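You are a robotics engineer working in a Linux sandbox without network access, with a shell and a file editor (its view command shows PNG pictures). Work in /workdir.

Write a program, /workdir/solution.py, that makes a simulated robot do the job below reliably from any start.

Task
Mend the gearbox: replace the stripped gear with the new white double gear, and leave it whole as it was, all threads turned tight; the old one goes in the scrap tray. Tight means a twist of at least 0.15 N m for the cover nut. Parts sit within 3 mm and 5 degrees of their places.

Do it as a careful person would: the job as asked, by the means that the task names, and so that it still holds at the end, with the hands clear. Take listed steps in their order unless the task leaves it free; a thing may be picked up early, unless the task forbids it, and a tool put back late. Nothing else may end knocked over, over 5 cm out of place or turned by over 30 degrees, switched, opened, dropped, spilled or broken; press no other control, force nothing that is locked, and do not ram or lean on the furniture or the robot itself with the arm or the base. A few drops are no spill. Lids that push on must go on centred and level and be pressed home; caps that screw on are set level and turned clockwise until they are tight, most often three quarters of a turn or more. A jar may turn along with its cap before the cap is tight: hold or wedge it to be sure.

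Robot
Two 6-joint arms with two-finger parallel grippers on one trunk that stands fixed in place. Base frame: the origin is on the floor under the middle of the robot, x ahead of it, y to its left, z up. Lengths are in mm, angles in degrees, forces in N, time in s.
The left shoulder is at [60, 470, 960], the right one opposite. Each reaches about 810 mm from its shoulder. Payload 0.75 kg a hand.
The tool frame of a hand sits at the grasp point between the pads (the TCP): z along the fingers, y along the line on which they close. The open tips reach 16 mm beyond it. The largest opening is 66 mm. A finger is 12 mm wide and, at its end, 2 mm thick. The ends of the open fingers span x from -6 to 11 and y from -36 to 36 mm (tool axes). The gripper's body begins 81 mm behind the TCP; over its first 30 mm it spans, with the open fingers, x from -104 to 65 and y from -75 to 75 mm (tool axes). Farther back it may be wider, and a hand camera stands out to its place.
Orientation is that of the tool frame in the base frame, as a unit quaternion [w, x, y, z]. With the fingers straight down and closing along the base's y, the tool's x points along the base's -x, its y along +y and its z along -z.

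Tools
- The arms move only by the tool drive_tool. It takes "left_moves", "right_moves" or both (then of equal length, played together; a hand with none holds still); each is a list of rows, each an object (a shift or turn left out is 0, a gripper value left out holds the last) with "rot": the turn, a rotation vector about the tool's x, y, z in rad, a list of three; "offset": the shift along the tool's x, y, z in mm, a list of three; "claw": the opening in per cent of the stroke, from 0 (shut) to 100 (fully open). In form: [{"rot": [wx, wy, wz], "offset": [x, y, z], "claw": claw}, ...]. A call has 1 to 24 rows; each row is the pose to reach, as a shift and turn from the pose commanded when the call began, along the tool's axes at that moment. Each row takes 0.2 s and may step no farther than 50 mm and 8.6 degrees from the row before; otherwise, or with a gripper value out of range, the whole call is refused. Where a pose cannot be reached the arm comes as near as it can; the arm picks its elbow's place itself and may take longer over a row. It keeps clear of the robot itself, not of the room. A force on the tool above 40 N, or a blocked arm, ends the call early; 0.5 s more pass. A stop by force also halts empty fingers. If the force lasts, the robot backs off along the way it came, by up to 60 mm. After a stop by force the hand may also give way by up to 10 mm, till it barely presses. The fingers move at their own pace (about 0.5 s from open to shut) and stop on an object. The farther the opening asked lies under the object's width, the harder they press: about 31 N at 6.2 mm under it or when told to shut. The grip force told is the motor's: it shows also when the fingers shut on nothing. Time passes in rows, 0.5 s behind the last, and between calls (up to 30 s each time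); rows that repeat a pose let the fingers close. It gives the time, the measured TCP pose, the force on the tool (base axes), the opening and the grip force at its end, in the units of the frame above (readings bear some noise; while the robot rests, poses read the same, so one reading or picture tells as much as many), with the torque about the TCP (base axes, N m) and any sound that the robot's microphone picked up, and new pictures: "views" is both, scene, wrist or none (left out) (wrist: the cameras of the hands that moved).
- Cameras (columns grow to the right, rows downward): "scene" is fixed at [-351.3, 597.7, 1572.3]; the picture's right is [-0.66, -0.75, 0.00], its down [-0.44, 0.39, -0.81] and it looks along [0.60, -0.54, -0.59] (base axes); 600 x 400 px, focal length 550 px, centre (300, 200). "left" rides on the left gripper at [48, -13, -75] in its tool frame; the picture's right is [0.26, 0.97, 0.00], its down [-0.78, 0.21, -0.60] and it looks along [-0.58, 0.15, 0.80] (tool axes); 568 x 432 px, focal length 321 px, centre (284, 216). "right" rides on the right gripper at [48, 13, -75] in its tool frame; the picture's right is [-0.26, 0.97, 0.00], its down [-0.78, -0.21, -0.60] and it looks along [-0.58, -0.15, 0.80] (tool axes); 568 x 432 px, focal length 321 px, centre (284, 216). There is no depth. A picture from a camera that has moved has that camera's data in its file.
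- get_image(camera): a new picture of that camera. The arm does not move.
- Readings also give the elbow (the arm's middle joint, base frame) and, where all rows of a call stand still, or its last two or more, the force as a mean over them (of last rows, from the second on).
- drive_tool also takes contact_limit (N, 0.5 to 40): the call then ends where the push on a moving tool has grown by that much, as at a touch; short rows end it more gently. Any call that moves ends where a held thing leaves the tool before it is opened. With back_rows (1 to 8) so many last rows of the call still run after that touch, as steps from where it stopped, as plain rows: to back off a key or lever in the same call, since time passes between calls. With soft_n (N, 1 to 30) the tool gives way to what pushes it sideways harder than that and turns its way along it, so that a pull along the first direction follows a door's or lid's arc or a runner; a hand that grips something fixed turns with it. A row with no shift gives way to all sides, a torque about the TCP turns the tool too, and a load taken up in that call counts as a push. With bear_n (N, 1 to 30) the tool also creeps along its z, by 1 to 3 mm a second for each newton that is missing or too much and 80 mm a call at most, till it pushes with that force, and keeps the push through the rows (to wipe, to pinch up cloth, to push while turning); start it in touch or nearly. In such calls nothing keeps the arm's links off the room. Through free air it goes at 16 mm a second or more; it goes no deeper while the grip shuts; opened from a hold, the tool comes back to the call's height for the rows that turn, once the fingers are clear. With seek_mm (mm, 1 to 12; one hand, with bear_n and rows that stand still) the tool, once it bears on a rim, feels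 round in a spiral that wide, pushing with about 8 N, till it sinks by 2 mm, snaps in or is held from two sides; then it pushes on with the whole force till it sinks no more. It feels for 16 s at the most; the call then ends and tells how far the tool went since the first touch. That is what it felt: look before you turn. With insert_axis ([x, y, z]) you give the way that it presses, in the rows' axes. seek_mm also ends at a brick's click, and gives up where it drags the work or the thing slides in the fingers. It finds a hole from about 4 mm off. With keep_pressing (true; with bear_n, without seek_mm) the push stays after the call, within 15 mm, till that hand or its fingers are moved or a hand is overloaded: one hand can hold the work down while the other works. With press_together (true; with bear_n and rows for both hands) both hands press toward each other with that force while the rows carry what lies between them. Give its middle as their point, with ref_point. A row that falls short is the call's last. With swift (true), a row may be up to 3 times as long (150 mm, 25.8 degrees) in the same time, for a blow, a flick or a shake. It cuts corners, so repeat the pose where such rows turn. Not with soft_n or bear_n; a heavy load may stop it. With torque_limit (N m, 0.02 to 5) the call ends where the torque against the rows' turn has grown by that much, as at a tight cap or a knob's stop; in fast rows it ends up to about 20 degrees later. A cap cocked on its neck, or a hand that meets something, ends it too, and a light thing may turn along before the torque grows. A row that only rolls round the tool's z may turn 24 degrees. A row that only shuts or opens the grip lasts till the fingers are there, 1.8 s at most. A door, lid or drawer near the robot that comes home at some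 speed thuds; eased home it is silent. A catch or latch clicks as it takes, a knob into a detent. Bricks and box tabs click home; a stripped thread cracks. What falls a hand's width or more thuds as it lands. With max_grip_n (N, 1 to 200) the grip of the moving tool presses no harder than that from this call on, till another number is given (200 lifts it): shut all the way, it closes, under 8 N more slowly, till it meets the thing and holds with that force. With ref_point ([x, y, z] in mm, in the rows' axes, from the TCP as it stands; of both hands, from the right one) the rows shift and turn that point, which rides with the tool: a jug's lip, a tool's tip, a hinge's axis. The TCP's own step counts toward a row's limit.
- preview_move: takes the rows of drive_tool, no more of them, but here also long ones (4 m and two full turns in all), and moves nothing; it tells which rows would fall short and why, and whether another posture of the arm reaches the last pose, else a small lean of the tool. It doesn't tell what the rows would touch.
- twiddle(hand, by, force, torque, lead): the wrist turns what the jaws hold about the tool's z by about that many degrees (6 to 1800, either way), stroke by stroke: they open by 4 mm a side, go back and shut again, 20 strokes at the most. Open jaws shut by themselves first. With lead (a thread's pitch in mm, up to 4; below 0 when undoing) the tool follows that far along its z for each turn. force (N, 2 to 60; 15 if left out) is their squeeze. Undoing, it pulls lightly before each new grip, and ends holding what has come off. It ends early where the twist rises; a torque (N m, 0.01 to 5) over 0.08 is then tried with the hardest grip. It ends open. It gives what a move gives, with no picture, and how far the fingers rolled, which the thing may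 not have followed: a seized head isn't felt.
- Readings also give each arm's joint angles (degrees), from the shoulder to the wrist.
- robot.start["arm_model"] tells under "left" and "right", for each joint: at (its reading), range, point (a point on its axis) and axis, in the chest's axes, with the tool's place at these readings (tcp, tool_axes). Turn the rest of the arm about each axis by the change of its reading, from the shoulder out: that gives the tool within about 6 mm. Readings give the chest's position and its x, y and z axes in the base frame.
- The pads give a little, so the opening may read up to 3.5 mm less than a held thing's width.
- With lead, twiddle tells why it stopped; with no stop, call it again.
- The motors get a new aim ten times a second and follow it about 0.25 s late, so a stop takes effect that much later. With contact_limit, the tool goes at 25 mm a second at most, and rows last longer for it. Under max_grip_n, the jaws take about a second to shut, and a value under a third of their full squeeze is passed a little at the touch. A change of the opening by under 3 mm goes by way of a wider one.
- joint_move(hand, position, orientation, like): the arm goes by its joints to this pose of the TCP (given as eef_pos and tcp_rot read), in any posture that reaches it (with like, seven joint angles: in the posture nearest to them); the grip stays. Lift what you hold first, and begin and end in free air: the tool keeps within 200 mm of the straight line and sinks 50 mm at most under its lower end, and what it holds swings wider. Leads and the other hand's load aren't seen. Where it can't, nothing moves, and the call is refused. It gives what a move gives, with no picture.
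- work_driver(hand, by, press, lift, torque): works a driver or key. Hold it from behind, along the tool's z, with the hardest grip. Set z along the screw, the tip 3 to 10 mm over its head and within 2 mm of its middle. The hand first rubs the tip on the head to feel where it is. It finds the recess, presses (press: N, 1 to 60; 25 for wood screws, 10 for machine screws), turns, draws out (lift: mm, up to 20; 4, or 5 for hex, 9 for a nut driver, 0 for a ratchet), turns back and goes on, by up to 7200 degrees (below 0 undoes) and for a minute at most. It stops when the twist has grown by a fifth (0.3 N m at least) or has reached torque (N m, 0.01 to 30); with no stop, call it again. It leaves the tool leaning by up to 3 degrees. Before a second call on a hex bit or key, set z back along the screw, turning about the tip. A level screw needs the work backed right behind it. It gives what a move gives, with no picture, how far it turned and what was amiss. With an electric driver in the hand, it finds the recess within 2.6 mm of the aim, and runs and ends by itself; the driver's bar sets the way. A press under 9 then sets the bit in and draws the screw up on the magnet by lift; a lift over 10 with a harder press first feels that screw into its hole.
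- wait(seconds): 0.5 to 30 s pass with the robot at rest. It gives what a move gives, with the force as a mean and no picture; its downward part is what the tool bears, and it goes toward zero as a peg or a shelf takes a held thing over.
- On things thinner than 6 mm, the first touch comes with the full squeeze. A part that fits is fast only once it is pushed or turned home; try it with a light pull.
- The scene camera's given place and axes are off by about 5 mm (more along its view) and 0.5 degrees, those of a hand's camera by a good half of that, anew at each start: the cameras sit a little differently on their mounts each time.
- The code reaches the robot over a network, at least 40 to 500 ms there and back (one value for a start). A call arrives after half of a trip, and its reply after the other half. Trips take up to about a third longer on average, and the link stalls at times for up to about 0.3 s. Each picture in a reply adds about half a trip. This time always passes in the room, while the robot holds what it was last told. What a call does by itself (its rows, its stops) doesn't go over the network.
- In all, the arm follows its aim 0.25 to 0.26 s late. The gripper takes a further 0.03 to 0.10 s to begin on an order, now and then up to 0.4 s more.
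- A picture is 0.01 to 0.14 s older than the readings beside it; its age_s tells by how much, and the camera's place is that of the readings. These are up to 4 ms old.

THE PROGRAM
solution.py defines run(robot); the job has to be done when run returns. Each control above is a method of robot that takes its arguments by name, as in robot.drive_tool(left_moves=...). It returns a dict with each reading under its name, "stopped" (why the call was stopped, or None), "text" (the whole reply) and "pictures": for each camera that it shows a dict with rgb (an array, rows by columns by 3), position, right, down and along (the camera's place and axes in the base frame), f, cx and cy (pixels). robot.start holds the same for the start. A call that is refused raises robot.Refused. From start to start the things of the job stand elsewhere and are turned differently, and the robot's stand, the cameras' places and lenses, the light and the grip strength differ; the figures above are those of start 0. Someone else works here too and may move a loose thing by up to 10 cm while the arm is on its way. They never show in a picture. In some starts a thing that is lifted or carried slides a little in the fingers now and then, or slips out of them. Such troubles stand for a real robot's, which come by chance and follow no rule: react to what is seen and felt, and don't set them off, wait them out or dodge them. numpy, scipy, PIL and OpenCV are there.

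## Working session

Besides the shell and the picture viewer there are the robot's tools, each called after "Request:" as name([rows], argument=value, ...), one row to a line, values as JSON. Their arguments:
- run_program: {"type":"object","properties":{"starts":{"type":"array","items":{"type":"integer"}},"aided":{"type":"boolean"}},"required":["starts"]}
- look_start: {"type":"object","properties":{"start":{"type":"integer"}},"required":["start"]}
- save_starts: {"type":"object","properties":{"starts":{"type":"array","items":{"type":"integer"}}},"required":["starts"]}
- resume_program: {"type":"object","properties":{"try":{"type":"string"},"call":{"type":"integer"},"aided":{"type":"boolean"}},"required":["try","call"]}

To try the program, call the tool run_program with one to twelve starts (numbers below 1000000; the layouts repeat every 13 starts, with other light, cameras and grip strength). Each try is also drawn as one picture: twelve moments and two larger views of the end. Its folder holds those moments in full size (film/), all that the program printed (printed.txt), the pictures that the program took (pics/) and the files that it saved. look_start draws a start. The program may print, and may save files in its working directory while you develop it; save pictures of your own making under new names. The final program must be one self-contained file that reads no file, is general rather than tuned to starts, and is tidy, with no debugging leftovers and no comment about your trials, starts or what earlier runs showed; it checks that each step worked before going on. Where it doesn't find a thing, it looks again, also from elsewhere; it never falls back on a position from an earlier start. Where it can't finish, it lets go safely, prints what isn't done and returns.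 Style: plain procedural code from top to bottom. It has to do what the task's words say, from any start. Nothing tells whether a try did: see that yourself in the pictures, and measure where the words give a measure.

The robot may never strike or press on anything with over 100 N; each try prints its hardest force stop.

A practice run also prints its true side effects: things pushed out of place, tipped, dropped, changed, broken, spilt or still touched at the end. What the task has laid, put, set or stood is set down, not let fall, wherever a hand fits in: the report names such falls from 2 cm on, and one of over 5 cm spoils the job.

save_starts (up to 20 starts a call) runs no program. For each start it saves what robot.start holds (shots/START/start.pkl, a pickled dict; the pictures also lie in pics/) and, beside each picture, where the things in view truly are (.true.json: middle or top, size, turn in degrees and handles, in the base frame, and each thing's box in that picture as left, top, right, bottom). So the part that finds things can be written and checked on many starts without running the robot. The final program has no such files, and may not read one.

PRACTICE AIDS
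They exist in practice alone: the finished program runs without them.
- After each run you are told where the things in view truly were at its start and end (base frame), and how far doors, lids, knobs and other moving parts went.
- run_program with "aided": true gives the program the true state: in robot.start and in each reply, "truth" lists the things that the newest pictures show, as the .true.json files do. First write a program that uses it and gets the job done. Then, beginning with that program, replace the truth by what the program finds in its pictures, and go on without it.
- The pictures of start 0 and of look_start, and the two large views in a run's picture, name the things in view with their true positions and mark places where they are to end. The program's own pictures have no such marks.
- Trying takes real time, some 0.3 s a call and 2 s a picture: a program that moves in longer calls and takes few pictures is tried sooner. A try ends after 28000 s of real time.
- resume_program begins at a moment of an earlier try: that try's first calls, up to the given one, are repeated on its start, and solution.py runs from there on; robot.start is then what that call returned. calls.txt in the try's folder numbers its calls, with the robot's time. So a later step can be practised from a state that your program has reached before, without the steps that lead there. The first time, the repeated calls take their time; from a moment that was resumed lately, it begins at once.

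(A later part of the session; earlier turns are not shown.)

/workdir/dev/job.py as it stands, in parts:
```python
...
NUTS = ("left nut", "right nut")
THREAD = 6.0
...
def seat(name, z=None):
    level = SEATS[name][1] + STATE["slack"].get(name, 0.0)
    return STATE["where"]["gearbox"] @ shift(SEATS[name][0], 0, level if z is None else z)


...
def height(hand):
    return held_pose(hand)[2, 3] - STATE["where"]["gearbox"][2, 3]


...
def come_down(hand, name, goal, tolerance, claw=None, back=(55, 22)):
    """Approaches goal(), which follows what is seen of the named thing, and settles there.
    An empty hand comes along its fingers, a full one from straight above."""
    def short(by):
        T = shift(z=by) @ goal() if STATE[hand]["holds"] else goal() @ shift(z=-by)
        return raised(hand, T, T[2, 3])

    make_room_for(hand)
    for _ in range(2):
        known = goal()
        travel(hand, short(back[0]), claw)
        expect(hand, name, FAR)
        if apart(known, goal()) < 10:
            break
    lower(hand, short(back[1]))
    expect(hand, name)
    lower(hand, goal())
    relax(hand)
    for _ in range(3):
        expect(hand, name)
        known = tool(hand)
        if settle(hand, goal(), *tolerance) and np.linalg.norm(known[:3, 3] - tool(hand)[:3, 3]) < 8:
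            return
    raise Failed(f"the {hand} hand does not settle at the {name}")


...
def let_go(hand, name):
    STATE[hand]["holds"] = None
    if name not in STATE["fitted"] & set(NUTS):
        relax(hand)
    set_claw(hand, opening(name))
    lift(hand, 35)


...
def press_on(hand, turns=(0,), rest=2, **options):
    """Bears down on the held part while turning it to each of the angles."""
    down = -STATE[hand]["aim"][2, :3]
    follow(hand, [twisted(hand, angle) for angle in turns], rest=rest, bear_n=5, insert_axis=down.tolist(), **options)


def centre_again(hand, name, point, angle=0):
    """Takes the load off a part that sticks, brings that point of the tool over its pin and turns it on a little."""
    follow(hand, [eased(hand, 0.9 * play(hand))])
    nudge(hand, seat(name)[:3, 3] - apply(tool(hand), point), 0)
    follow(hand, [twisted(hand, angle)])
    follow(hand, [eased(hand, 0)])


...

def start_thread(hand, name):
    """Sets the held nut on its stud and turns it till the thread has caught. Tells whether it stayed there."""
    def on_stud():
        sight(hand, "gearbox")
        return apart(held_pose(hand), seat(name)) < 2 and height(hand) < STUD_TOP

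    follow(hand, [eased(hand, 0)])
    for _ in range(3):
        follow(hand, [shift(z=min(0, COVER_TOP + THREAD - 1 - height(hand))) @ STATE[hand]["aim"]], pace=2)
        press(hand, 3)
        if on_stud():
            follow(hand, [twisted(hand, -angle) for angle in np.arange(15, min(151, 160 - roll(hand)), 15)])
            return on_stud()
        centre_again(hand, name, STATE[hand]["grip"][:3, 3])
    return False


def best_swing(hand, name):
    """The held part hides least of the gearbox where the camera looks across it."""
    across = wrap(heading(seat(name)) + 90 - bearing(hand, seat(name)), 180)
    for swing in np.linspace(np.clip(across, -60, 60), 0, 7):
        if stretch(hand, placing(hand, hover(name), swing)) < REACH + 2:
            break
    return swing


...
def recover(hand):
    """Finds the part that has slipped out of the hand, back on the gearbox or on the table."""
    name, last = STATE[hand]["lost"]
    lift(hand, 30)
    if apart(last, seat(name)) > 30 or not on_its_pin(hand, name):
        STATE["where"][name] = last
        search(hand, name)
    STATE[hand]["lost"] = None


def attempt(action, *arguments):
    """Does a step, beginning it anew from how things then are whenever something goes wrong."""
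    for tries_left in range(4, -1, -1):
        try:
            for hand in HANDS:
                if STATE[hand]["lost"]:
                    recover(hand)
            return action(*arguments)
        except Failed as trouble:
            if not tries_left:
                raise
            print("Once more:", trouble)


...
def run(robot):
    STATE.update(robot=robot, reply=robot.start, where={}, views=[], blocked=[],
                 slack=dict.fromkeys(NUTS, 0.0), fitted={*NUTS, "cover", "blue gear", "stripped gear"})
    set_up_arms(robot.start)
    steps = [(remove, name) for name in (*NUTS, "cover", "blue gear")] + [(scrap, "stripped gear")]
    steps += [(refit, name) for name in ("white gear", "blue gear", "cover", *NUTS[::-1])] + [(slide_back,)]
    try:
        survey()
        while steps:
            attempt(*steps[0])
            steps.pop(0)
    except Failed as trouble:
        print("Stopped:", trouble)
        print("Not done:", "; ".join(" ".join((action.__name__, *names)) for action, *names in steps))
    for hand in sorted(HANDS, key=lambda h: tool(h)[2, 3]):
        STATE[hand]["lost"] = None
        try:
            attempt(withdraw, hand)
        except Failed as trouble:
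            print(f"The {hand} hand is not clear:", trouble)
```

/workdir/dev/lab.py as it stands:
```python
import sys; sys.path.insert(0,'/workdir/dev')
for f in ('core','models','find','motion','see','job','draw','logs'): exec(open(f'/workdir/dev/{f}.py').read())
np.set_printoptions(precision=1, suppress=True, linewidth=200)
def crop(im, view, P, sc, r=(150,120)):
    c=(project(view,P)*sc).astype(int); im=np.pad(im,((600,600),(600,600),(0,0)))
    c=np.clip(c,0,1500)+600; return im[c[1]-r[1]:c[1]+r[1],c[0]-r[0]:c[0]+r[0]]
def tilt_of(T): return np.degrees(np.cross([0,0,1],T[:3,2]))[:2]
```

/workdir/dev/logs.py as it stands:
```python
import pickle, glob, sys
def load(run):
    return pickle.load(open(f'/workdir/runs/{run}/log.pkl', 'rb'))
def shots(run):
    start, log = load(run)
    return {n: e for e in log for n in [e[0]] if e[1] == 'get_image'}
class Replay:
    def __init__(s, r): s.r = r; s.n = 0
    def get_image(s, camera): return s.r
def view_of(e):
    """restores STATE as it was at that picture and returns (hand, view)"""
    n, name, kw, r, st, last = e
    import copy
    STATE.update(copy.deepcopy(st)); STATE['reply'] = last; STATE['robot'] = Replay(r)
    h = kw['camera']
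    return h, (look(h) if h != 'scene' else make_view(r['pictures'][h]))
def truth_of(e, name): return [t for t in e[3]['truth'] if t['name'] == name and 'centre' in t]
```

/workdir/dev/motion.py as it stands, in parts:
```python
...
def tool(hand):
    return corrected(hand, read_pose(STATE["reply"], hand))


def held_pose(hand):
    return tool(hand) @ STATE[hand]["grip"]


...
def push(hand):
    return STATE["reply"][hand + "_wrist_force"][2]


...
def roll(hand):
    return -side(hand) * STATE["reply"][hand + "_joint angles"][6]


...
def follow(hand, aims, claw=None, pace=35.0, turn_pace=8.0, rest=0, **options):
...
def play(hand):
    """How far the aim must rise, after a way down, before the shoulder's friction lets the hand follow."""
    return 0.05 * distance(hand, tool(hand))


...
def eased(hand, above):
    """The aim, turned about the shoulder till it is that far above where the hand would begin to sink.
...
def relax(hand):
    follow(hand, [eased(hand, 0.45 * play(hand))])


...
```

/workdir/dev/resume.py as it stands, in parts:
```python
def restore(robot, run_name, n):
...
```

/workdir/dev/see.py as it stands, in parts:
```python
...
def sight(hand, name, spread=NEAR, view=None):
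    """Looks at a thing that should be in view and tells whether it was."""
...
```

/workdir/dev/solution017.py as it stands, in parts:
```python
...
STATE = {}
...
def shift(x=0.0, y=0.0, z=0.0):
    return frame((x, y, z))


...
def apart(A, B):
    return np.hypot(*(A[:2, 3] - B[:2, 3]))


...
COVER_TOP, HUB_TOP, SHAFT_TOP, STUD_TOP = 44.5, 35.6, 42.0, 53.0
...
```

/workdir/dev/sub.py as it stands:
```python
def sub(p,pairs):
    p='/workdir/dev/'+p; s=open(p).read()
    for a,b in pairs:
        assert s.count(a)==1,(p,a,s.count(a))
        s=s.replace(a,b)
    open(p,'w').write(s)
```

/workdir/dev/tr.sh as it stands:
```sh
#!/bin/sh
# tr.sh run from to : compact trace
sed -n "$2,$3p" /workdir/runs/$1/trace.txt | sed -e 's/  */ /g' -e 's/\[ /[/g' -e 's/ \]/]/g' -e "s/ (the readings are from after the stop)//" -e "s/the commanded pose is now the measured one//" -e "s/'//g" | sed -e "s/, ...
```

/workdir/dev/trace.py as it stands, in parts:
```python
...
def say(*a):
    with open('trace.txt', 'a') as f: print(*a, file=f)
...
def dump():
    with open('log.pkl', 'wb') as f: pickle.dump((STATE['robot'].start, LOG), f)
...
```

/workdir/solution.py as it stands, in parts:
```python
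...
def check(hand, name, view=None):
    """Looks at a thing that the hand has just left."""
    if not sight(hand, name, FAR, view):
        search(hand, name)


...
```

```bash
cd /workdir; for d in runs/01[3-8]_* runs/020_*; do grep -A12 -h -- '----- recover' $d/trace.txt 2>/dev/null | awk -v d=${d#runs/} '/----- recover/{printf "%s %s | ", d, $0} /^    #/{if(!/gearbox \[/)printf "%s | ", substr($0,1,120)} /fitted/{print substr($0,1,110)}'; done | sed 's/  */ /g' | cut -c1-260 | grep -v "020_start\(57\|61\|64\|66\)"; cat dev/find.py
```

```text
016_start31 ----- recover white gear [413.7 25.1 720. ] | fitted ['white gear'] {'left nut': 6.0, 'right nut': 6.0} ['wh 0.90', 'wh 0.90', 'wh 0.42', 'wh 0.29', '
 #295 blue gear [ 399. -229.5 719.5] 30.0 ['wh 0.25', 'bl 0.85'] T(399 -232 732 y-128 t0) | #297 blue gear [ 399.1 -229.1 719.6] 30.1 ['bl 0.85'] T(399 -232 732 y-128 t0) | 017_start34 ----- recover left nut [401.7 47.8 720. ] | fitted ['blue gear', 'cover', '
017_start35 ----- recover blue gear [378.7 79.5 720. ] | fitted ['blue gear', 'stripped gear'] {'left nut': 6.0, 'right nut': 6.0, 'blue gear': np.float64(9.8474
017_start39 ----- recover cover [403.1 277.6 720. ] | #198 cover [386.6 260.8 721.3] -96.6 ['co 0.19', 'co 0.31'] T(383 257 724 y-93 t0) | fitted ['blue gear', 'stripped gear'] {'left nut': 6.0, 'right nut': 6.0} None
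017_start42 ----- recover blue gear [ 301.3 -179. 720. ] | #203 blue gear [ 302.6 -182.8 721.9] 3.5 ['bl 0.28', 'bl 0.28'] T(296 -178 732 y-82 t0) | fitted ['stripped gear'] {'left nut': 6.0, 'right nut': 6.0} None
018_start49 ----- recover cover [ 410.4 -320. 720. ] | #319 cover [ 413.4 -323.7 718. ] 143.6 ['co 0.12', 'co 0.38'] T(411 -322 724 y145 t0) | fitted ['blue gear', 'white gear'] {'left nut': 6.0, 'right nut': 6.0} None
 #321 cover [ 411.8 -319.8 718.2] 143.7 ['co 0.91'] T(411 -322 724 y145 t0) | #323 cover [ 411.7 -319.4 717.6] 143.7 ['co 0.89'] T(411 -322 724 y145 t0) | #326 cover [ 411.2 -319.4 718. ] 143.7 ['co 0.88'] T(411 -322 724 y145 t0) | 018_start49 ----- recover ri
018_start49 ----- recover right nut [460.2 -69.8 720. ] | fitted ['blue gear', 'cover', 'white gear'] {'left nut': 6.0, 'right nut': 6.0} ['ge 0.37', 'ri 0.09', '
018_start49 ----- recover right nut [460.2 -69.8 720. ] | fitted ['blue gear', 'cover', 'white gear'] {'left nut': 6.0, 'right nut': 6.0} ['ge 0.36', 'ri 0.11', '
018_start49 ----- recover right nut [460.2 -69.8 720. ] | fitted ['blue gear', 'cover', 'white gear'] {'left nut': 6.0, 'right nut': 6.0} ['ge 0.40', 'ri 0.10', '
018_start50 ----- recover cover [ 376.7 -115. 720. ] | fitted ['blue gear', 'cover', 'stripped gear'] {'left nut': 6.0, 'right nut': 6.0} ['co 0.73', 'co 0.73'
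018_start53 ----- recover cover [338.7 368.5 720. ] | #145 cover [344.4 366. 718.2] 37.5 ['co 0.13', 'co 0.16'] T(349 373 724 y38 t0) | fitted ['blue gear', 'stripped gear'] {'left nut': 6.0, 'right nut': 6.0} None
018_start53 ----- recover blue gear [339.8 -8.3 720. ] | fitted ['blue gear', 'stripped gear'] {'left nut': 6.0, 'right nut': 6.0, 'blue gear': np.float64(10.882
020_start49 ----- recover cover [ 408.7 -318.5 720. ] | #182 cover [ 414.4 -320.7 718.6] 141.8 ['co 0.19', 'co 0.21'] T(412 -319 724 y143 t0) | fitted ['blue gear', 'stripped gear'] {'left nut': 6.0, 'right nut': 6.0} None
020_start58 ----- recover cover [359. 397.7 720. ] | #150 cover [358.5 399.4 718.6] -53.9 ['co 0.07', 'co 0.24'] T(353 402 724 y-53 t0) | fitted ['blue gear', 'stripped gear'] {'left nut': 6.0, 'right nut': 6.0} None
020_start58 ----- recover blue gear [396.8 -17.4 720. ] | fitted ['blue gear', 'stripped gear'] {'left nut': 6.0, 'right nut': 6.0, 'blue gear': np.float64(10.457
020_start58 ----- recover blue gear [399.5 -15.3 720. ] | #198 blue gear [345.8 -13.6 715. ] -6.9 ['bl 0.36', 'bl 0.46'] T(397 -7 814 y-76 t36) | fitted ['stripped gear'] {'left nut': 6.0, 'right nut': 6.0} None


# ---------------------------------------------------------------- finding things in a picture

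def ramp(value, low, high):
    return np.clip((value - low) / (high - low), 0, 1)


def colour_map(view, colour):
    """How much each pixel has that colour, from 0 to 1."""
    logs = np.log(view["rgb"] + 12)
    warm, yellow, light = logs[..., 0] - logs[..., 1], logs[..., 1] - logs[..., 2], logs.mean(2)
    wood = ramp(warm, 0.16, 0.24) * ramp(warm, 0.68, 0.58) * ramp(warm - yellow, -0.02, 0.05)
    light = light - np.average(light, weights=wood + 1e-6)
    return {"wood": wood, "grey": ramp(warm, 0.22, 0.08), "pale": ramp(warm, 0.4, 0.1),
            "white": ramp(warm, 0.22, 0.08) * ramp(light, -0.1, 0.3), "dark": ramp(light, -0.15, -0.6),
            "red": ramp(warm, 0.45, 0.7) * ramp(yellow, 0.45, 0.3), "blue": ramp(warm + yellow, 0.0, -0.3),
            "brass": ramp(yellow - warm, 0.0, 0.15)}[colour]


def from_above(view, image, xs, ys, z):
    """The image as it falls on the level z, and where that is in view."""
    pixels = project(view, np.dstack([*np.meshgrid(xs, ys, indexing="ij"), np.full((len(xs), len(ys)), z)]))
    return sample(image, pixels), sample(view["free"], pixels) > 0.9


def ring(x, radius, count):
    return circle(x, 0, 0, radius, ANY, count)[:, :2]


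def grid(us, vs):
    return np.array([(u, v) for u in us for v in vs], float)


def template(name):
    """The colours of a thing as (colour, height, weight, points), and the turns at which to try them."""
    if name == "gearbox":
        us = np.linspace(-80, 80, 9)
        around = np.vstack([grid(us, (-46, 46)), grid((-98, 98), (-24, 0, 24))])
        patches = [("grey", PLATE, 1.0, grid(us, (-29, 29))), ("grey", PLATE, -0.7, around)]
        for part in STATE["fitted"] & {"left nut", "right nut"}:
            patches.append(("dark", PLATE + 56, 0.3, ring(SEATS[part][0], 6, 4)))
        if "blue gear" in STATE["fitted"]:
            patches.append(("blue", PLATE + 22, 0.5, ring(BLUE_X, 18, 8)))
        if "cover" not in STATE["fitted"]:
            patches.append(("dark", PLATE + 10, 0.15, ring(PINION_X, 8, 4)))
        return patches, np.arange(-180, 180, 6)
    if name == "tray":
        around = np.vstack([grid((-64, 64), (-40, 0, 40)), grid((-30, 0, 30), (-74, 74))])
        inside = grid((-40, -14, 14, 40), (-50, -17, 17, 50))
        return [("red", TABLE + 20, 1.0, inside), ("red", TABLE + 20, -0.8, around)], np.arange(-90, 90, 10)
    if name == "cover":
        us = np.linspace(-81, 81, 10)
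        around = np.vstack([grid(us, (-29, 29)), grid((-95, 95), (-14, -5, 5, 14))])
        inside = np.vstack([grid(us, (-15, 15)), grid((-81, 81), (-12, -4, 4, 12))])
        return [("pale", TABLE + 4, 1.0, inside), ("pale", TABLE + 4, -1.0, around)], np.arange(-90, 90, 5)
    if kind(name) == "nut":
        return [("dark", TABLE + 9, 1.0, ring(0, 6, 8)), ("dark", TABLE + 9, -1.0, ring(0, 21, 12))], [0]
    colour = {"white gear": "white", "blue gear": "blue", "stripped gear": "brass"}[name]
    return [(colour, TABLE + 10, 1.0, ring(0, 20, 16)), (colour, TABLE + 8, -1.0, ring(0, 35, 20))], [0]


def candidates(view, name, centre, within, count):
    """The places near the centre that have the thing's colours, best first, as (score, pose)."""
    cell, border = (3.0, 40) if within > 200 else (2.0, 56)
    half = int(within / cell)
    xs, ys = (c + cell * np.arange(-half - border, half + border + 1) for c in centre[:2])
    patches, yaws = template(name)
    scores = np.zeros((len(yaws), 2 * half + 1, 2 * half + 1), np.float32)
    for colour, z, weight, points in patches:
        value, seen = from_above(view, colour_map(view, colour), xs, ys, z)
        layer = (gaussian_filter((value - 0.5) * seen, 2.0 / cell) * weight / len(points)).astype(np.float32)
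        for score, yaw in zip(scores, yaws):
            for i, j in np.rint(points @ spin(yaw)[:2, :2].T / cell).astype(int) + border:
                score += layer[i:i + 2 * half + 1, j:j + 2 * half + 1]
    peaks, found = scores.max(0), []
    for _ in range(count):
        i, j = np.unravel_index(peaks.argmax(), peaks.shape)
        place = shift(xs[i + border], ys[j + border], PLATE if name == "gearbox" else TABLE)
        found.append((float(peaks[i, j]), place @ spin(yaws[scores[:, i, j].argmax()])))
        cv2.circle(peaks, (int(j), int(i)), int(20 / cell), -9.0, -1)
    return found


def hide_part(view, name, T):
    """Masks what a held part hides. The milky cover does so only at its rim and holes, and dims the rest."""
    height = HEIGHTS[kind(name)]
    if name == "cover":
        cv2.fillConvexPoly(view["haze"], hull_of(view, apply(T, rectangle(88, 22, 4, 0, ANY)[:, :3])), 2.5)
        for us, vs in (((-88, 88), (22,)), ((-88, 88), (-22,)), ((88,), (-22, 22)), ((-88,), (-22, 22))):
            hide(view, apply(T, [(u, v, z) for u in us for v in vs for z in (0, height)]), 3)
        solids = [(x, 3.4, height) for x in (-STUD_X, MIDDLE_X, BLUE_X, STUD_X)]
    else:
        solids = [(0, 11, height)] if kind(name) == "nut" else [(0, 28, 10), (0, 10, height)]
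    for x, radius, top in solids:
        hide(view, apply(T, np.vstack([circle(x, 0, z, radius, ANY)[:, :3] for z in (0, top)])), 3)


def fit_thing(view, name, T, spread):
    """The pose of a thing near T and how well it shows there, from 0 to 1."""
    turn_doubt = 7 if "gear" in name.split() else 0.1 if kind(name) == "nut" else spread[3]
    T, share, count = fit(view, T, lambda eye: part_edges(name, eye),
                          (spread[0], spread[0], spread[1], spread[2], spread[2], turn_doubt))
    return T, share * min(1.0, count / (30 if kind(name) == "nut" else 50))


def best(fits):
    return max(fits, key=lambda item: item[1])


def locate(view, name, centre, within, least=0.62, tilt=0.5):
    """Searches a picture for a thing. Returns (merit, pose), or None."""
    found = []
    for score, guess in candidates(view, name, centre, within, 4):
        if score < (0.4 if name == "tray" else 0.15):
            continue
        if name in ("gearbox", "cover") and name in STATE["where"]:
            guess = guess @ spin(180 * (abs(wrap(heading(guess) - heading(STATE["where"][name]))) > 90))
        guesses = [guess, guess @ spin(90)] if name == "tray" else [guess]
        T, share = best(fit_thing(view, name, P, (5 if name == "tray" else 3, 4, tilt, 3)) for P in guesses)
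        twins = [P for other, P in STATE["where"].items() if other != name and kind(other) == kind(name)]
        if share > least and all(apart(T, P) > 15 for P in twins):
            found.append((score + share, T))
    return max(found, key=lambda item: item[0], default=None)
```

```bash
cd /workdir; cat dev/models.py; cat dev/crp.py; python dev/crp.py 3 1 020_start58:179,183,185,188,194,197
```

```text
# ---------------------------------------------------------------- the parts
# Gearbox frame: origin in the middle of the plate's top, x toward the blue gear's end, z up.
# Loose parts have their origin in the middle of their underside.

PLATE = TABLE + 45.0
STUD_X, MIDDLE_X, BLUE_X, PINION_X = 76.0, -6.0, 32.0, -44.0
COVER_TOP, HUB_TOP, SHAFT_TOP, STUD_TOP = 44.5, 35.6, 42.0, 53.0
SEATS = {"left nut": (-STUD_X, COVER_TOP), "right nut": (STUD_X, COVER_TOP), "cover": (0.0, COVER_TOP - 8),
         "blue gear": (BLUE_X, 11.6), "stripped gear": (MIDDLE_X, 0.6), "white gear": (MIDDLE_X, 0.6)}
HEIGHTS = {"nut": 14.1, "cover": 8.0, "blue gear": 24.0, "stripped gear": 35.0, "white gear": 35.0, "tray": 28.0}


def kind(name):
    return "nut" if name.endswith("nut") else name


def nut_edges(eye, x=0.0, z=0.0):
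    return np.vstack([cylinder(eye, x, 0, 10.45, z + 3.9, z + 14.1, DARK, BRIGHT, 16),
                      circle(x, 0, z + 14.1, 3.1, DARK, 10)])


def gear_edges(eye, height):
    tooth = np.array([[25.2, -1.55, 10], [27.0, -0.95, 10], [27.9, 0, 10], [27.0, 0.95, 10], [25.2, 1.55, 10]])
    ways = np.array([[0.98, 0.2, 0], [0.9, 0.43, 0], [0, 1, 0], [-0.9, 0.43, 0], [-0.98, 0.2, 0]])
    wheel = np.vstack([edges(apply(spin(a), tooth), apply(spin(a), ways), ANY) for a in np.arange(26) * 360 / 26])
    solids = [(0, 0, 9.5, 10, height)] + [(0, 0, 13.5, 10, 22)] * (height > 30)
    return np.vstack([unhidden(wheel, eye, solids), circle(0, 0, height, 8.9, ANY, 36),
                      circle(0, 0, height, 3.3, DARK, 20)])


def outline(eye, top, bottom):
    """The outline of a flat body, given its upper and lower rim: the lower one where that faces the eye."""
    near = [((eye - rim[:, :3]) * np.cross(rim[:, 3:6], [0, 0, 1])).sum(1) > 0 for rim in (top, bottom)]
    return np.vstack([top[~near[0]], bottom[near[1]]])


def cover_outline(eye, z):
    return outline(eye, rectangle(88, 22, z + 8, 8, ANY), rectangle(88, 22, z, 8, ANY))


def cover_edges(eye):
    holes = [circle(x, 0, 8, 3.4, ANY, 12) for x in (-STUD_X, MIDDLE_X, BLUE_X, STUD_X)]
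    return np.vstack([cover_outline(eye, 0)] + holes)


def box_edges(eye):
    fitted = STATE["fitted"]
    model = [rectangle(88.2, 36.1, 0, 4, GREY)]
    solids = [(PINION_X, 0, 14, 1, 13)]
    for name in ("left nut", "right nut"):
        x = SEATS[name][0]
        solids.append((x, 0, 5.5, 0, 36))
        if name in fitted:
            z = COVER_TOP + STATE["slack"][name]
            model.append(nut_edges(eye, x, z))
            solids.append((x, 0, 9.9, z + 4.5, z + 13.5))
        else:
            model.append(pin_edges(eye, x, COVER_TOP if "cover" in fitted else 38, STUD_TOP - 1.5))
    if "cover" in fitted:
        model.append(cover_outline(eye, COVER_TOP - 8))
    for x, names in ((MIDDLE_X, {"stripped gear", "white gear"}), (BLUE_X, {"blue gear"})):
        if names & fitted:
            z = SEATS[min(names)][1]
            solids.append((x, 0, 28, z, z + 10))
        if "cover" not in fitted:
            model.append(pin_edges(eye, x, HUB_TOP if names & fitted else 14, SHAFT_TOP - 1.2))
            model += [circle(x, 0, HUB_TOP, 8.9, ANY)] * len(names & fitted)
    return unhidden(np.vstack(model), eye, solids)


def pin_edges(eye, x, bottom, top):
    return cylinder(eye, x, 0, 3.0, bottom, top, ANY, ANY, 6)


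def part_edges(name, eye):
    if name == "gearbox":
        return box_edges(eye)
    if name == "tray":
        return outline(eye, rectangle(47.6, 57.6, 28, 8, RED), rectangle(47, 57, 0, 8, RED))
    if name == "cover":
        return cover_edges(eye)
    return nut_edges(eye) if kind(name) == "nut" else gear_edges(eye, HEIGHTS[name])


def finger_edges(width):
    corners = np.array([[11.66, 8.75, 0], [8.31, 2.23, 16], [9, 0, 16], [-1.4, 0, 16], [-6, 0, 0]]) + [0, width / 2, 0]
    return np.vstack([line(*(corners * [1, side, 1])[[a, b][::side]], DARK, 1.0)
                      for side in (1, -1) for a, b in ((0, 1), (2, 3), (3, 4))])
import sys; sys.path.insert(0,'/workdir/dev')
from logs import shots
from PIL import Image, ImageDraw
# crp.py cols scale run:n:x0,y0,x1,y1 ...  -> /tmp/a.png
cols, sc = int(sys.argv[1]), float(sys.argv[2]); ims=[]; C={}
for a in sys.argv[3:]:
    p=a.split(':'); run=p[0]; S=C.setdefault(run,None) or shots(run); C[run]=S
    for n in p[1].split(','):
        e=S[int(n)]; im=Image.fromarray(e[3]['pictures'][e[2]['camera']]['rgb'])
        b=list(map(int,p[2].split(','))) if len(p)>2 else [0,0,im.width,im.height]
        im=im.crop(b); im=im.point(lambda v:255*(v/255)**.8).resize((int(im.width*sc),int(im.height*sc)),Image.BICUBIC)
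        ImageDraw.Draw(im).text((3,3),run[4:]+' '+n,fill=(255,255,0)); ims.append(im)
w=max(i.width for i in ims);h=max(i.height for i in ims)
M=Image.new('RGB',(w*cols,h*((len(ims)+cols-1)//cols)))
for k,i in enumerate(ims): M.paste(i,(k%cols*w,k//cols*h))
M.save('/tmp/a.png')
```

View /tmp/a.png

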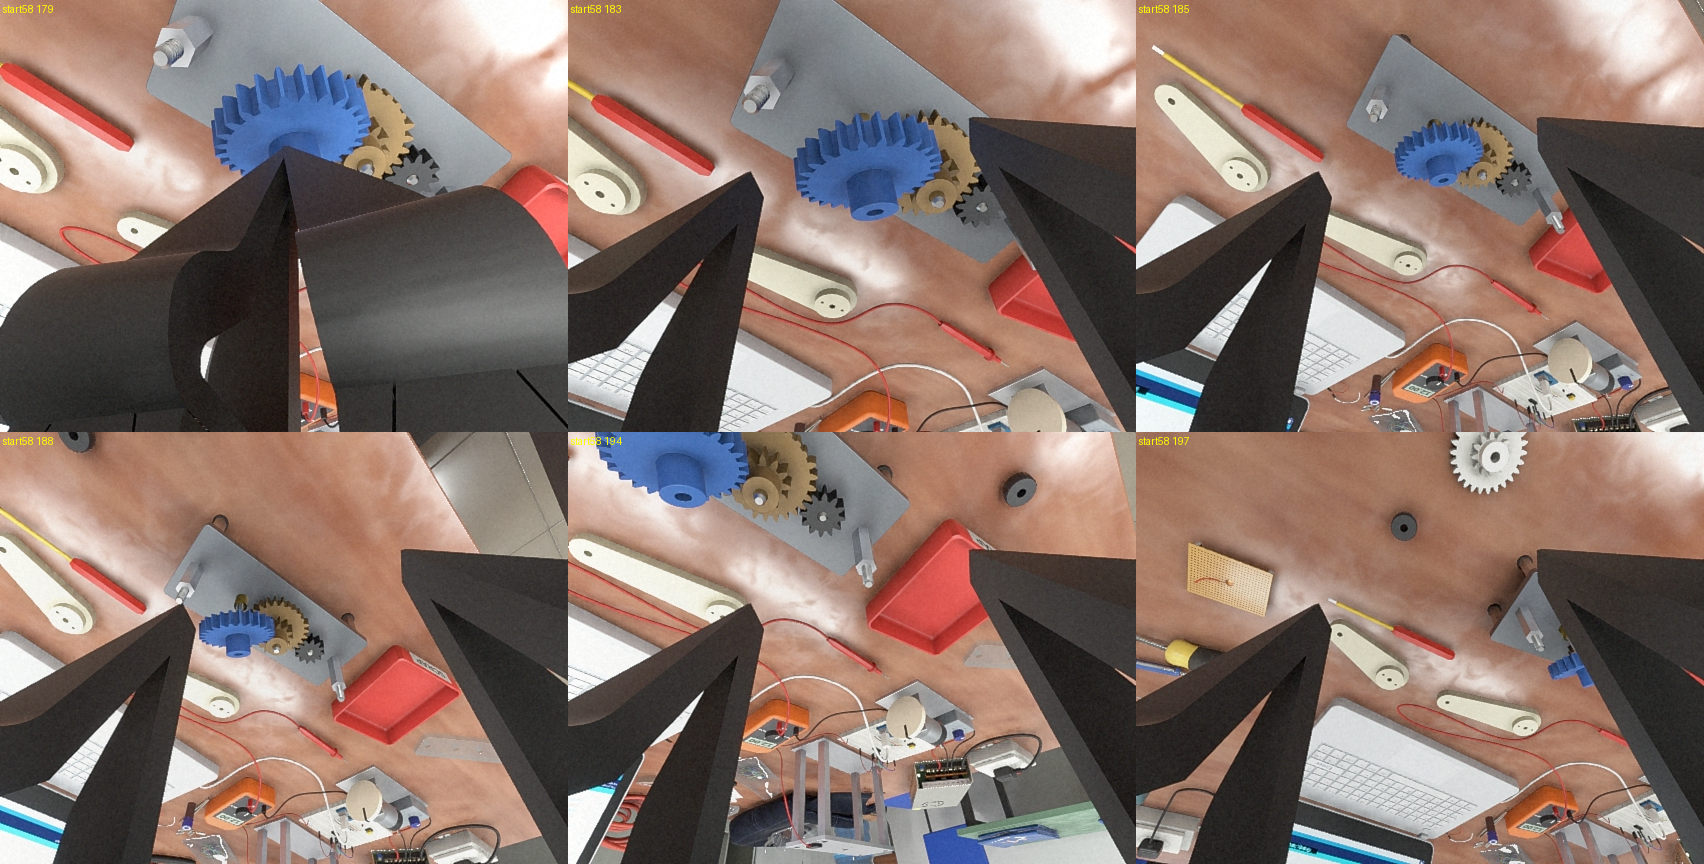

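```bash
cd /workdir/dev; cat > /tmp/e.py <<'EOF'
from sub import sub
import re
s=open('job.py').read()
a=s.index('def start_thread'); b=s.index('def best_swing')
new='''def holds_fast(hand):
    """Pulls lightly on the held part and tells whether it stays where it is."""
    level = tool(hand)[2, 3]
    follow(hand, [eased(hand, 0.6 * play(hand))])
    for _ in range(12):
        if push(hand) < -8 or tool(hand)[2, 3] > level + 6:
            break
        follow(hand, [shift(z=2.5) @ STATE[hand]["aim"]])
    return tool(hand)[2, 3] < level + 6


def start_thread(hand, name):
    """Sets the held nut on its stud and turns it on a little. Tells whether the thread has caught."""
    follow(hand, [eased(hand, 0)])
    press_on(hand, rest=6)
    sight(hand, "gearbox")
    miss = apart(held_pose(hand), seat(name))
    if miss > 2:
        centre_again(hand, name, STATE[hand]["grip"][:3, 3])
    if miss > 1.5 or height(hand) > STUD_TOP - 1:
        press_on(hand, seek_mm=4)
    back = max(0, roll(hand) - 10)
    press_on(hand, (*np.arange(0, back, 16), *np.linspace(back, back - 150, 11)), rest=0)
    return holds_fast(hand)


'''
open('job.py','w').write(s[:a]+new+s[b:])
sub('job.py',[('''    if name not in STATE["fitted"] & set(NUTS):
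        relax(hand)
''','''    relax(hand)
'''),
('''                if STATE[hand]["lost"]:
                    recover(hand)''','''                if STATE[hand]["lost"] and action != withdraw:
                    recover(hand)'''),
('''        STATE[hand]["lost"] = None
        try:
            attempt(withdraw''','''        try:
            attempt(withdraw''')])
EOF
python /tmp/e.py || PYTHONPATH=. python /tmp/e.py; cat ex12.py; cat resume.py; grep -n "" /workdir/runs/020_start57/calls.txt | sed -n '385,392p' | cut -c1-150
```

```text
def note(hand, tag):
    r = STATE['reply']; STATE['robot'].get_image(camera=hand)
    P = tool(hand); nut = sorted(things('cover nut'), key=lambda t: np.hypot(*(np.array(t['centre'][:2]) - P[:2, 3])))[0]; box = things('gearbox frame')[0]
    say('PROBE', tag, 'roll %.1f' % roll(hand), 'tq', twist(hand), 'Fz', push(hand), 'w', width(hand), 'z %.1f' % P[2, 3], 'nut', -wrap(nut['yaw'] - box['yaw']), 'box', box['yaw'], box['centre'])
def loosen(hand, name):
    new_grip(hand, name, 60, 3.2); press(hand, 6); send(hand, rolling(-70, pace=6)); relax(hand); note(hand, 'loose')
def run(robot):
    restore(robot, '018_start56', 433)
    hand, name = 'left', 'left nut'; STATE['slack'][name] = 0.0
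    try:
        note(hand, 'stroke stop')
        for tag, force in (('none', None), ('p2', 2), ('p8', 8), ('p0', 0), ('p4', 4)):
            new_grip(hand, name, 0, 3.2)
            if force is not None: press(hand, force)
            for k in range(5):
                send(hand, rolling(18, pace=3)); note(hand, tag)
            loosen(hand, name)
        for tq in (0.15, 0.25):
            new_grip(hand, name, 0, 3.2)
            r = STATE['reply'] = STATE['robot'].twiddle(hand=hand, by=150, torque=tq, lead=1.0); STATE[hand]['aim'] = read_pose(r, hand)
            say('TWIDDLE', tq, [l for l in r['text'].split('\n') if not l.startswith(('time_s', 'left_', 'right_', 'chest'))]); note(hand, 'tw')
    finally: dump()

def restore(robot, run_name, n):
    start, log = pickle.load(open('/workdir/runs/%s/log.pkl' % run_name, 'rb'))
    e = next(e for e in log if e[0] == n + 1)
    STATE.update(e[4]); STATE.update(robot=Tracer(robot), reply=robot.start, views=[])
    STATE['robot'].n = n
    for m in log:
        if m[0] <= n and m[1] == 'drive_tool': STATE['reply'] = m[3]
    for m in log:
        if m[1] == 'get_image' and m[0] < 12:
            cam = m[2]['camera']; v = make_view(m[3]['pictures'][cam])
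            if cam != 'scene': v['read'] = v['pose'] @ inv(STATE[cam]['told mount'])
            STATE['views'].append((None if cam == 'scene' else cam, v))
385:385 622.5 s get_image
386:386 623.8 s drive_tool
387:387 624.1 s get_image
388:388 625.4 s drive_tool
389:389 626.4 s drive_tool
390:390 626.6 s get_image
391:391 628.6 s drive_tool
392:392 630.1 s drive_toolTraceback (most recent call last):
  File "/tmp/e.py", line 1, in <module>
    from sub import sub
ModuleNotFoundError: No module named 'sub'
```

```bash
cd /workdir/dev; grep -n "def holds_fast" job.py; cat > ex13.py <<'EOF'

def run(robot):
    cases = {632: ('020_start57', 394, 'left', 'left nut'), 823: ('020_start51', 530, 'left', 'left nut'), 625: ('020_start59', 404, 'right', 'left nut')}
    r, n, hand, name = cases[min(cases, key=lambda t: abs(t - robot.start['time_s']))]
    restore(robot, r, n)
    try:
        ok = start_thread(hand, name); say('CAUGHT', ok); sight(hand, 'gearbox')
        if ok:
            STATE["slack"][name] = THREAD - 0.3; STATE["fitted"].add(name); let_go(hand, name); check(hand, "gearbox")
    finally: dump()
EOF
./mk.sh /workdir/dev/trace.py /workdir/dev/resume.py /workdir/dev/ex13.py; cat mk.sh; tail -5 ../solution.py
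```

```text
441:def holds_fast(hand):
built
#!/bin/sh
cd /workdir; cat dev/core.py dev/models.py dev/find.py dev/motion.py dev/see.py dev/job.py "$@" > solution.py; python -m py_compile solution.py && echo built; python -m pyflakes solution.py 2>/dev/null
    try:
        ok = start_thread(hand, name); say('CAUGHT', ok); sight(hand, 'gearbox')
        if ok:
            STATE["slack"][name] = THREAD - 0.3; STATE["fitted"].add(name); let_go(hand, name); check(hand, "gearbox")
    finally: dump()
```

Request:
resume_program(try="020_start51", call=530, aided=true)

```text
start 51: the program ran to its end; ended at 848 s after 11 calls; force stops 0; side effects: none; picture: runs/021_start51/film.png
truly, at the start (base frame, mm): gearbox frame middle [379.0, 59.0, 769.0], turned -65.0 degrees; pinion middle [361.0, 99.0, 772.0], turned -65.0 degrees; white double gear middle [333.0, -137.0, 737.0], turned -110.0 degrees; blue gear middle [393.0, 30.0, 789.0], turned -65.0 degrees; gearbox cover middle [379.0, 59.0, 806.0], turned -65.0 degrees; cover nut middle [347.0, 128.0, 817.0], turned -65.0 degrees; cover nut middle [411.0, -10.0, 817.0], turned -65.0 degrees; stripped gear middle [378.0, 65.0, 783.0], turned -65.0 degrees; scrap tray top [380.0, 242.0, 724.0], turned -72.0 degrees; scrap tray middle [380.0, 242.0, 734.0], turned -72.0 degrees; insulated screwdriver middle [544.0, -83.0, 726.0], turned 180.0 degrees; short link middle [589.0, -91.0, 728.0], turned -110.0 degrees; circuit board middle [570.0, -240.0, 726.0], turned -85.0 degrees; test probe middle [554.0, 290.0, 726.0], turned -90.0 degrees; printed wheel middle [572.0, 398.0, 760.0], turned to 0.0 degrees (shut 0.0, open 360.0); long link middle [597.0, 80.0, 728.0], turned -82.0 degrees
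truly, at the end (base frame, mm): gearbox frame middle [367.0, 47.0, 769.0], turned -92.0 degrees; pinion middle [369.0, 91.0, 772.0], turned -91.0 degrees; white double gear middle [368.0, 53.0, 783.0], turned -135.0 degrees; blue gear middle [366.0, 15.0, 789.0], turned -45.0 degrees; gearbox cover middle [368.0, 47.0, 806.0], turned -93.0 degrees; cover nut middle [370.0, 123.0, 823.0], turned 162.0 degrees; cover nut middle [364.0, -29.0, 817.0], turned 177.0 degrees; stripped gear middle [382.0, 229.0, 741.0], turned -71.0 degrees; scrap tray top [380.0, 241.0, 724.0], turned -72.0 degrees; scrap tray middle [380.0, 241.0, 734.0], turned -72.0 degrees; printed wheel middle [572.0, 398.0, 760.0], turned to 0.0 degrees (shut 0.0, open 360.0); motor test rig middle [572.0, 470.0, 751.0], turned -90.0 degrees
truly, parts that move: printed wheel turns from 0 (shut) to 360 (open) degrees: 0 at the start, 0 to 0 on the way, 0 at the end
```

Request:
resume_program(try="020_start59", call=404, aided=true)

```text
start 59: the program ran to its end; ended at 655 s after 16 calls; force stops 0; side effects: none; picture: runs/022_start59/film.png
truly, at the start (base frame, mm): gearbox frame middle [465.0, -133.0, 769.0], turned -129.0 degrees; pinion middle [492.0, -99.0, 772.0], turned -129.0 degrees; white double gear middle [325.0, -222.0, 737.0], turned -180.0 degrees; blue gear middle [444.0, -158.0, 789.0], turned -129.0 degrees; gearbox cover middle [465.0, -133.0, 806.0], turned -129.0 degrees; cover nut middle [513.0, -74.0, 817.0], turned -129.0 degrees; cover nut middle [416.0, -192.0, 817.0], turned -129.0 degrees; stripped gear middle [469.0, -129.0, 783.0], turned -129.0 degrees; scrap tray top [583.0, 58.0, 724.0], turned -158.0 degrees; insulated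 screwdriver middle [432.0, -337.0, 726.0], turned 135.0 degrees; short link middle [458.0, -375.0, 728.0], turned -155.0 degrees; scrap tray middle [583.0, 58.0, 734.0], turned -158.0 degrees; circuit board middle [339.0, -467.0, 726.0], turned -130.0 degrees; long link middle [585.0, -260.0, 728.0], turned -127.0 degrees; cross screwdriver middle [389.0, -573.0, 735.0], turned -131.0 degrees; red meter lead middle [654.0, -251.0, 726.0]
truly, at the end (base frame, mm): gearbox frame middle [437.0, -153.0, 769.0], turned -125.0 degrees; pinion middle [462.0, -117.0, 772.0], turned -160.0 degrees; white double gear middle [440.0, -148.0, 783.0], turned 126.0 degrees; blue gear middle [418.0, -179.0, 789.0], turned 161.0 degrees; gearbox cover middle [437.0, -153.0, 806.0], turned -125.0 degrees; cover nut middle [480.0, -91.0, 823.0], turned 45.0 degrees; cover nut middle [393.0, -216.0, 817.0], turned 137.0 degrees; stripped gear middle [586.0, 65.0, 741.0], turned -103.0 degrees; scrap tray top [582.0, 58.0, 724.0], turned -158.0 degrees; scrap tray middle [582.0, 58.0, 734.0], turned -158.0 degrees; long link middle [585.0, -260.0, 728.0], turned -127.0 degrees; test probe middle [703.0, -81.0, 726.0], turned -135.0 degrees; insulated screwdriver middle [432.0, -337.0, 726.0], turned 135.0 degrees; red meter lead middle [654.0, -251.0, 726.0]; short link middle [458.0, -375.0, 728.0], turned -155.0 degrees; printed wheel middle [792.0, -17.0, 760.0], turned to 0.0 degrees (shut 0.0, open 360.0)
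truly, parts that move: enter key slides from 0 (shut) to 2 (open) mm: -0 at the start, -0 to -0 on the way, -0 at the end; printed wheel turns from 0 (shut) to 360 (open) degrees: 0 at the start, 0 to 0 on the way, 0 at the end; speed knob turns from 0 (shut) to 270 (open) degrees: 0 at the start, 0 to 0 on the way, 0 at the end
```

```bash
cd /workdir; dev/tr.sh 021_start51 1 30 230; echo; dev/tr.sh 022_start59 1 30 230; cat dev/drift.py; python dev/drift.py 020 2>&1 | cut -c1-250
```

```text
531 t=824 l start_thread<run [362.7 118.7 841.2] off [-2.3 -1.8 10.7] F [-0.2, -0.5, 2.0] -0.01 w 20.6 22.2 roll -48.1 
532 t=827 l press_on<start_thread [363.8 118.4 837.6] off [-1.2 -2.1 13.4] F [-1.0, 0.3, 5.9] -0.03 w 20.6 22.1 roll -48.0 
 #533 gearbox [361.4 43. 764.6] -88.5 [le 0.79, ge 0.63] T(364 48 769 y-92 t0) grip [3.4 0.1 20.3] rel [0.7 1.3 8.2] tilt [0.7 -0.3] H(368 122 825 y-47 t1)
534 t=837 l press_on<start_thread [363.8 119.5 835.5] off [0. 0. 0.] F [-2.2, 1.4, 3.7] 0.0 w 20.6 21.7 roll -47.5 stopped in row 3 (left hand): it sank and bears again, or is held from two sides [the left tool went since the firs
535 t=842 l press_on<start_thread [355.1 118.4 830.9] off [-2.3 0.2 13.3] F [-2.2, 1.1, 9.0] 0.05 w 20.6 21.5 roll 98.6 
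536 t=842 l holds_fast<start_thread [355.3 118.4 830.9] off [-5.3 3.8 -3.1] F [-0.6, -0.5, -9.9] 0.01 w 20.6 22.5 roll 98.7 
CAUGHT True
 #537 gearbox [362.3 45. 763.6] -88.4 [le 0.64, ge 0.79] T(366 47 769 y-92 t0) grip [4.8 0.4 18.1] rel [0.7 0.8 5.1] tilt [4.5 -0.7] H(368 123 823 y163 t0)
538 t=844 l relax<let_go [357.1 118. 830.9] off [-2.9 2.6 0.4] F [3.0, -2.1, -7.0] -0.01 w 20.6 21.7 roll 98.7 
539 t=846 l set_claw<let_go [358.2 116.6 832.7] off [-1.8 1.2 2.2] F [3.7, -3.3, -2.4] 0.01 w 32.6 0.1 roll 98.7 
540 t=848 l lift<let_go [359.9 115.3 881.3] off [-2.7 2.8 1.2] F [0.2, 0.0, -3.2] -0.01 w 32.6 0.1 roll 99.0 
 #541 gearbox [361.3 43.9 765.3] -89.5 [ge 0.76] T(367 47 769 y-92 t0) 

405 t=626 r start_thread<run [491.9 -95.1 844.6] off [-0.3 3.7 6.3] F [0.9, 1.6, 2.0] -0.02 w 20.4 33.3 roll 61.2 
406 t=629 r press_on<start_thread [492.8 -94.4 839.4] off [0.6 4.4 10.9] F [7.1, 6.1, 12.0] 0.0 w 20.4 32.9 roll 61.3 
 #407 gearbox [446.4 -159.5 766.3] -121.5 [le 0.79, ge 0.80] T(437 -154 769 y-124 t0) grip [5. -0.1 21.] rel [-2.8 0.7 7.5] tilt [0.2 0.9] H(483 -90 825 y143 t1)
408 t=630 r centre_again<start_thread [492.4 -94.7 840.2] off [-4.4 0. -18.3] F [8.4, 7.0, -1.9] 0.01 w 20.4 33.4 roll 61.3 
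409 t=631 r nudge<centre_again [490.9 -96.3 841.8] off [-4.2 0.1 -16.6] F [0.3, 0.1, -1.7] -0.03 w 20.4 32.4 roll 61.2 
410 t=632 r centre_again<start_thread [491.1 -96.3 842.2] off [-4. 0.1 -16.2] F [-0.3, 0.9, -2.8] 0.01 w 20.4 33.1 roll 61.2 
411 t=633 r centre_again<start_thread [491.6 -96.7 842.1] off [-0.1 2.7 6.7] F [-0.1, 1.2, 1.5] -0.04 w 20.4 32.5 roll 61.2 
412 t=641 r press_on<start_thread [490.4 -96.7 837.6] off [0. 0. 0.] F [-4.8, -4.5, -5.5] -0.03 w 20.4 32.5 roll 61.1 stopped in row 3 (right hand): it sank and bears again, or is held from two sides [the right tool went since the
413 t=647 r press_on<start_thread [486.7 -99.4 836.5] off [0.2 0.2 10.8] F [-3.2, -2.5, 4.1] 0.08 w 20.4 33.1 roll 122.4 
414 t=649 r press_on<start_thread [482.5 -98.4 836.2] off [-1. 0.6 10.8] F [-11.7, -9.4, 2.2] 0.05 w 20.4 32.9 roll 159.8 
415 t=650 r holds_fast<start_thread [482.5 -98.4 836.5] off [-4.4 -2.6 -9.8] F [-6.3, -6.4, -8.8] 0.02 w 20.4 33.3 roll 160.4 
CAUGHT True
 #416 gearbox [445.5 -159. 765.5] -121.6 [le 0.71, ge 0.79] T(437 -153 769 y-125 t0) grip [5.7 -0.1 20.7] rel [0. -0.9 5.6] tilt [-0.1 -1.7] H(480 -91 823 y45 t0)
417 t=652 r relax<let_go [482.6 -98.4 836.4] off [-3.7 -2. -5.9] F [-10.5, -8.7, -8.2] 0.0 w 20.4 32.5 roll 160.4 
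418 t=653 r set_claw<let_go [483.6 -97.4 838.5] off [-2.7 -1. -3.8] F [-5.4, -5.5, -1.5] -0.03 w 33.4 0.2 roll 160.4 
419 t=655 r lift<let_go [487.2 -96.2 878.7] off [-1.7 -2.1 -16.2] F [-1.4, -1.6, -3.8] -0.02 w 33.4 0.1 roll 160.1 
 #420 gearbox [445.6 -158.9 765.9] -121.8 [ge 0.80] T(437 -153 769 y-125 t0) 
exec(open('/workdir/dev/lab.py').read())
import re,glob,copy
rows=[]
for d in sorted(glob.glob('/workdir/runs/'+sys.argv[1]+'_*')):
    run=d.split('/')[-1]; start,LOG=load(run); L=open(d+'/trace.txt').read().split('\n'); E={e[0]:e for e in LOG}
    for l in L:
        m=re.match(r'\s*(\d+) t=\d+ (.) (unscrew|tighten)<',l)
        if not m or 'stopped' in l or abs(float(re.search(r'roll (\S+)',l).group(1)))<150: continue
        n=int(m.group(1)); hand={'l':'left','r':'right'}[m.group(2)]
        if n+3 not in E or E[n+2][1]!='get_image' or E[n-1][2][hand+'_moves'][0].get('claw')!=0: continue
        k=n-2 if E[n-2][1]!='get_image' else n-3
        STATE.update(copy.deepcopy(E[n][4])); STATE['reply']=E[k][3]; T=tool(hand)
        name=min(NUTS,key=lambda q:apart(seat(q),T)); P=seat(name); e=apply(inv(T),apply(P,[0,0,10]))
        STATE['reply']=E[n-1][3]; e2=apply(inv(tool(hand)),apply(P,[0,0,10]))
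        lean=T[:3,:3].T@np.array([0,0,-1.])
        STATE.update(copy.deepcopy(E[n+3][4])); dr=T[:3,:3].T@(seat(name)-P)[:3,3]
        rows.append([m.group(3)=='tighten',*e[:2],*e2[:2],*np.degrees(lean[:2]),*dr[:2],E[n][3][hand+'_wrist_force'][2],int(run.split('start')[1]),hand=='left'])
R=np.array(rows,float); np.save('/tmp/drift.npy',R); np.set_printoptions(precision=2)
for t in (0,1):
    A=R[R[:,0]==t]; print('tighten' if t else 'unscrew',len(A),'mean e',A[:,1:3].mean(0),'sd',A[:,1:3].std(0),'after shut',A[:,3:5].mean(0),'lean',A[:,5:7].mean(0),'drift',A[:,7:9].mean(0),'sd',A[:,7:9].std(0))
    X=np.c_[np.ones(len(A)),A[:,1:3],A[:,5:7]]
    c=np.linalg.lstsq(X,A[:,7:9],rcond=None)[0]; print(c.T,'resid',(A[:,7:9]-X@c).std(0))
    for s in np.unique(A[:,10]):
        print('  ',int(s),*['%s %s'%('lr'[1-h],A[(A[:,10]==s)&(A[:,11]==h)][:,7:9].mean(0)) for h in (1,0) if ((A[:,10]==s)&(A[:,11]==h)).any()],end=';')
    print()
unscrew 120 mean e [ 0.19 -0.13] sd [0.5  0.47] after shut [ 0.23 -0.04] lean [ 0.14 -0.13] drift [-0.55 -0.11] sd [0.99 0.85]
[[-0.43 -0.24 -0.06 -0.92 -0.31]
 [-0.16 -0.07  0.06 -0.2  -0.74]] resid [0.83 0.76]
   49 l [-1.56 -0.26] r [-1.81 -0.68];   51 l [-0.08 -0.35] r [-1.67 -1.73];   57 l [-0.02 -0.08] r [-0.55 -0.44];   58 l [-0.16  0.31] r [-0.03 -0.03];   59 r [-0.03  0.08];   60 l [-0.24  0.13] r [0.06 0.07];   61 l [-1.94  0.85];   62 l [-0.04 -0.
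tighten 96 mean e [ 0.04 -0.11] sd [0.57 0.53] after shut [ 0.13 -0.08] lean [ 0.25 -0.12] drift [-0.87 -0.12] sd [0.87 0.64]
[[-0.77 -0.12 -0.19 -0.35  0.22]
 [-0.15 -0.04 -0.16 -0.14 -0.4 ]] resid [0.82 0.58]
   49 l [-2.08  0.41] r [-1.43  0.81];   51 l [ 0.19 -0.4 ] r [-1.85 -0.68];   57 r [-1.32 -0.52];   59 r [-0.59 -0.01];   60 r [-0.78  0.28];   62 l [-0.17 -0.04] r [-0.79  0.19];   63 r [-0.75 -0.69];   64 r [-0.82 -0.3 ];   65 l [-0.2   0.14] r [-
```

```bash
cd /workdir/dev; cat lab.py; cat logs.py; ls
```

```text
import sys; sys.path.insert(0,'/workdir/dev')
for f in ('core','models','find','motion','see','job','draw','logs'): exec(open(f'/workdir/dev/{f}.py').read())
np.set_printoptions(precision=1, suppress=True, linewidth=200)
def crop(im, view, P, sc, r=(150,120)):
    c=(project(view,P)*sc).astype(int); im=np.pad(im,((600,600),(600,600),(0,0)))
    c=np.clip(c,0,1500)+600; return im[c[1]-r[1]:c[1]+r[1],c[0]-r[0]:c[0]+r[0]]
def tilt_of(T): return np.degrees(np.cross([0,0,1],T[:3,2]))[:2]
import pickle, glob, sys
def load(run):
    return pickle.load(open(f'/workdir/runs/{run}/log.pkl', 'rb'))
def shots(run):
    start, log = load(run)
    return {n: e for e in log for n in [e[0]] if e[1] == 'get_image'}
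class Replay:
    def __init__(s, r): s.r = r; s.n = 0
    def get_image(s, camera): return s.r
def view_of(e):
    """restores STATE as it was at that picture and returns (hand, view)"""
    n, name, kw, r, st, last = e
    import copy
    STATE.update(copy.deepcopy(st)); STATE['reply'] = last; STATE['robot'] = Replay(r)
    h = kw['camera']
    return h, (look(h) if h != 'scene' else make_view(r['pictures'][h]))
def truth_of(e, name): return [t for t in e[3]['truth'] if t['name'] == name and 'centre' in t]
an1.py
an2.py
an3.py
an4.py
an5.py
an6.py
an7.py
ba.py
core.py
crop.py
crp.py
draw.py
drift.py
ds.py
ev.py
ex1.py
ex10.py
ex11.py
ex12.py
ex13.py
ex2.py
ex3.py
ex4.py
ex5.py
ex6.py
ex7.py
ex8.py
ex9.py
find.py
job.py
job016.py
kin.py
lab.py
lib0.py
logs.py
maps.py
mk.sh
mock.py
models.py
mont.py
motion.py
motion0.py
moved.py
old013
parks.py
presses.py
resume.py
see.py
see016.py
solution017.py
sub.py
tight.py
tight2.py
tr.sh
trace.py
v1.py
```

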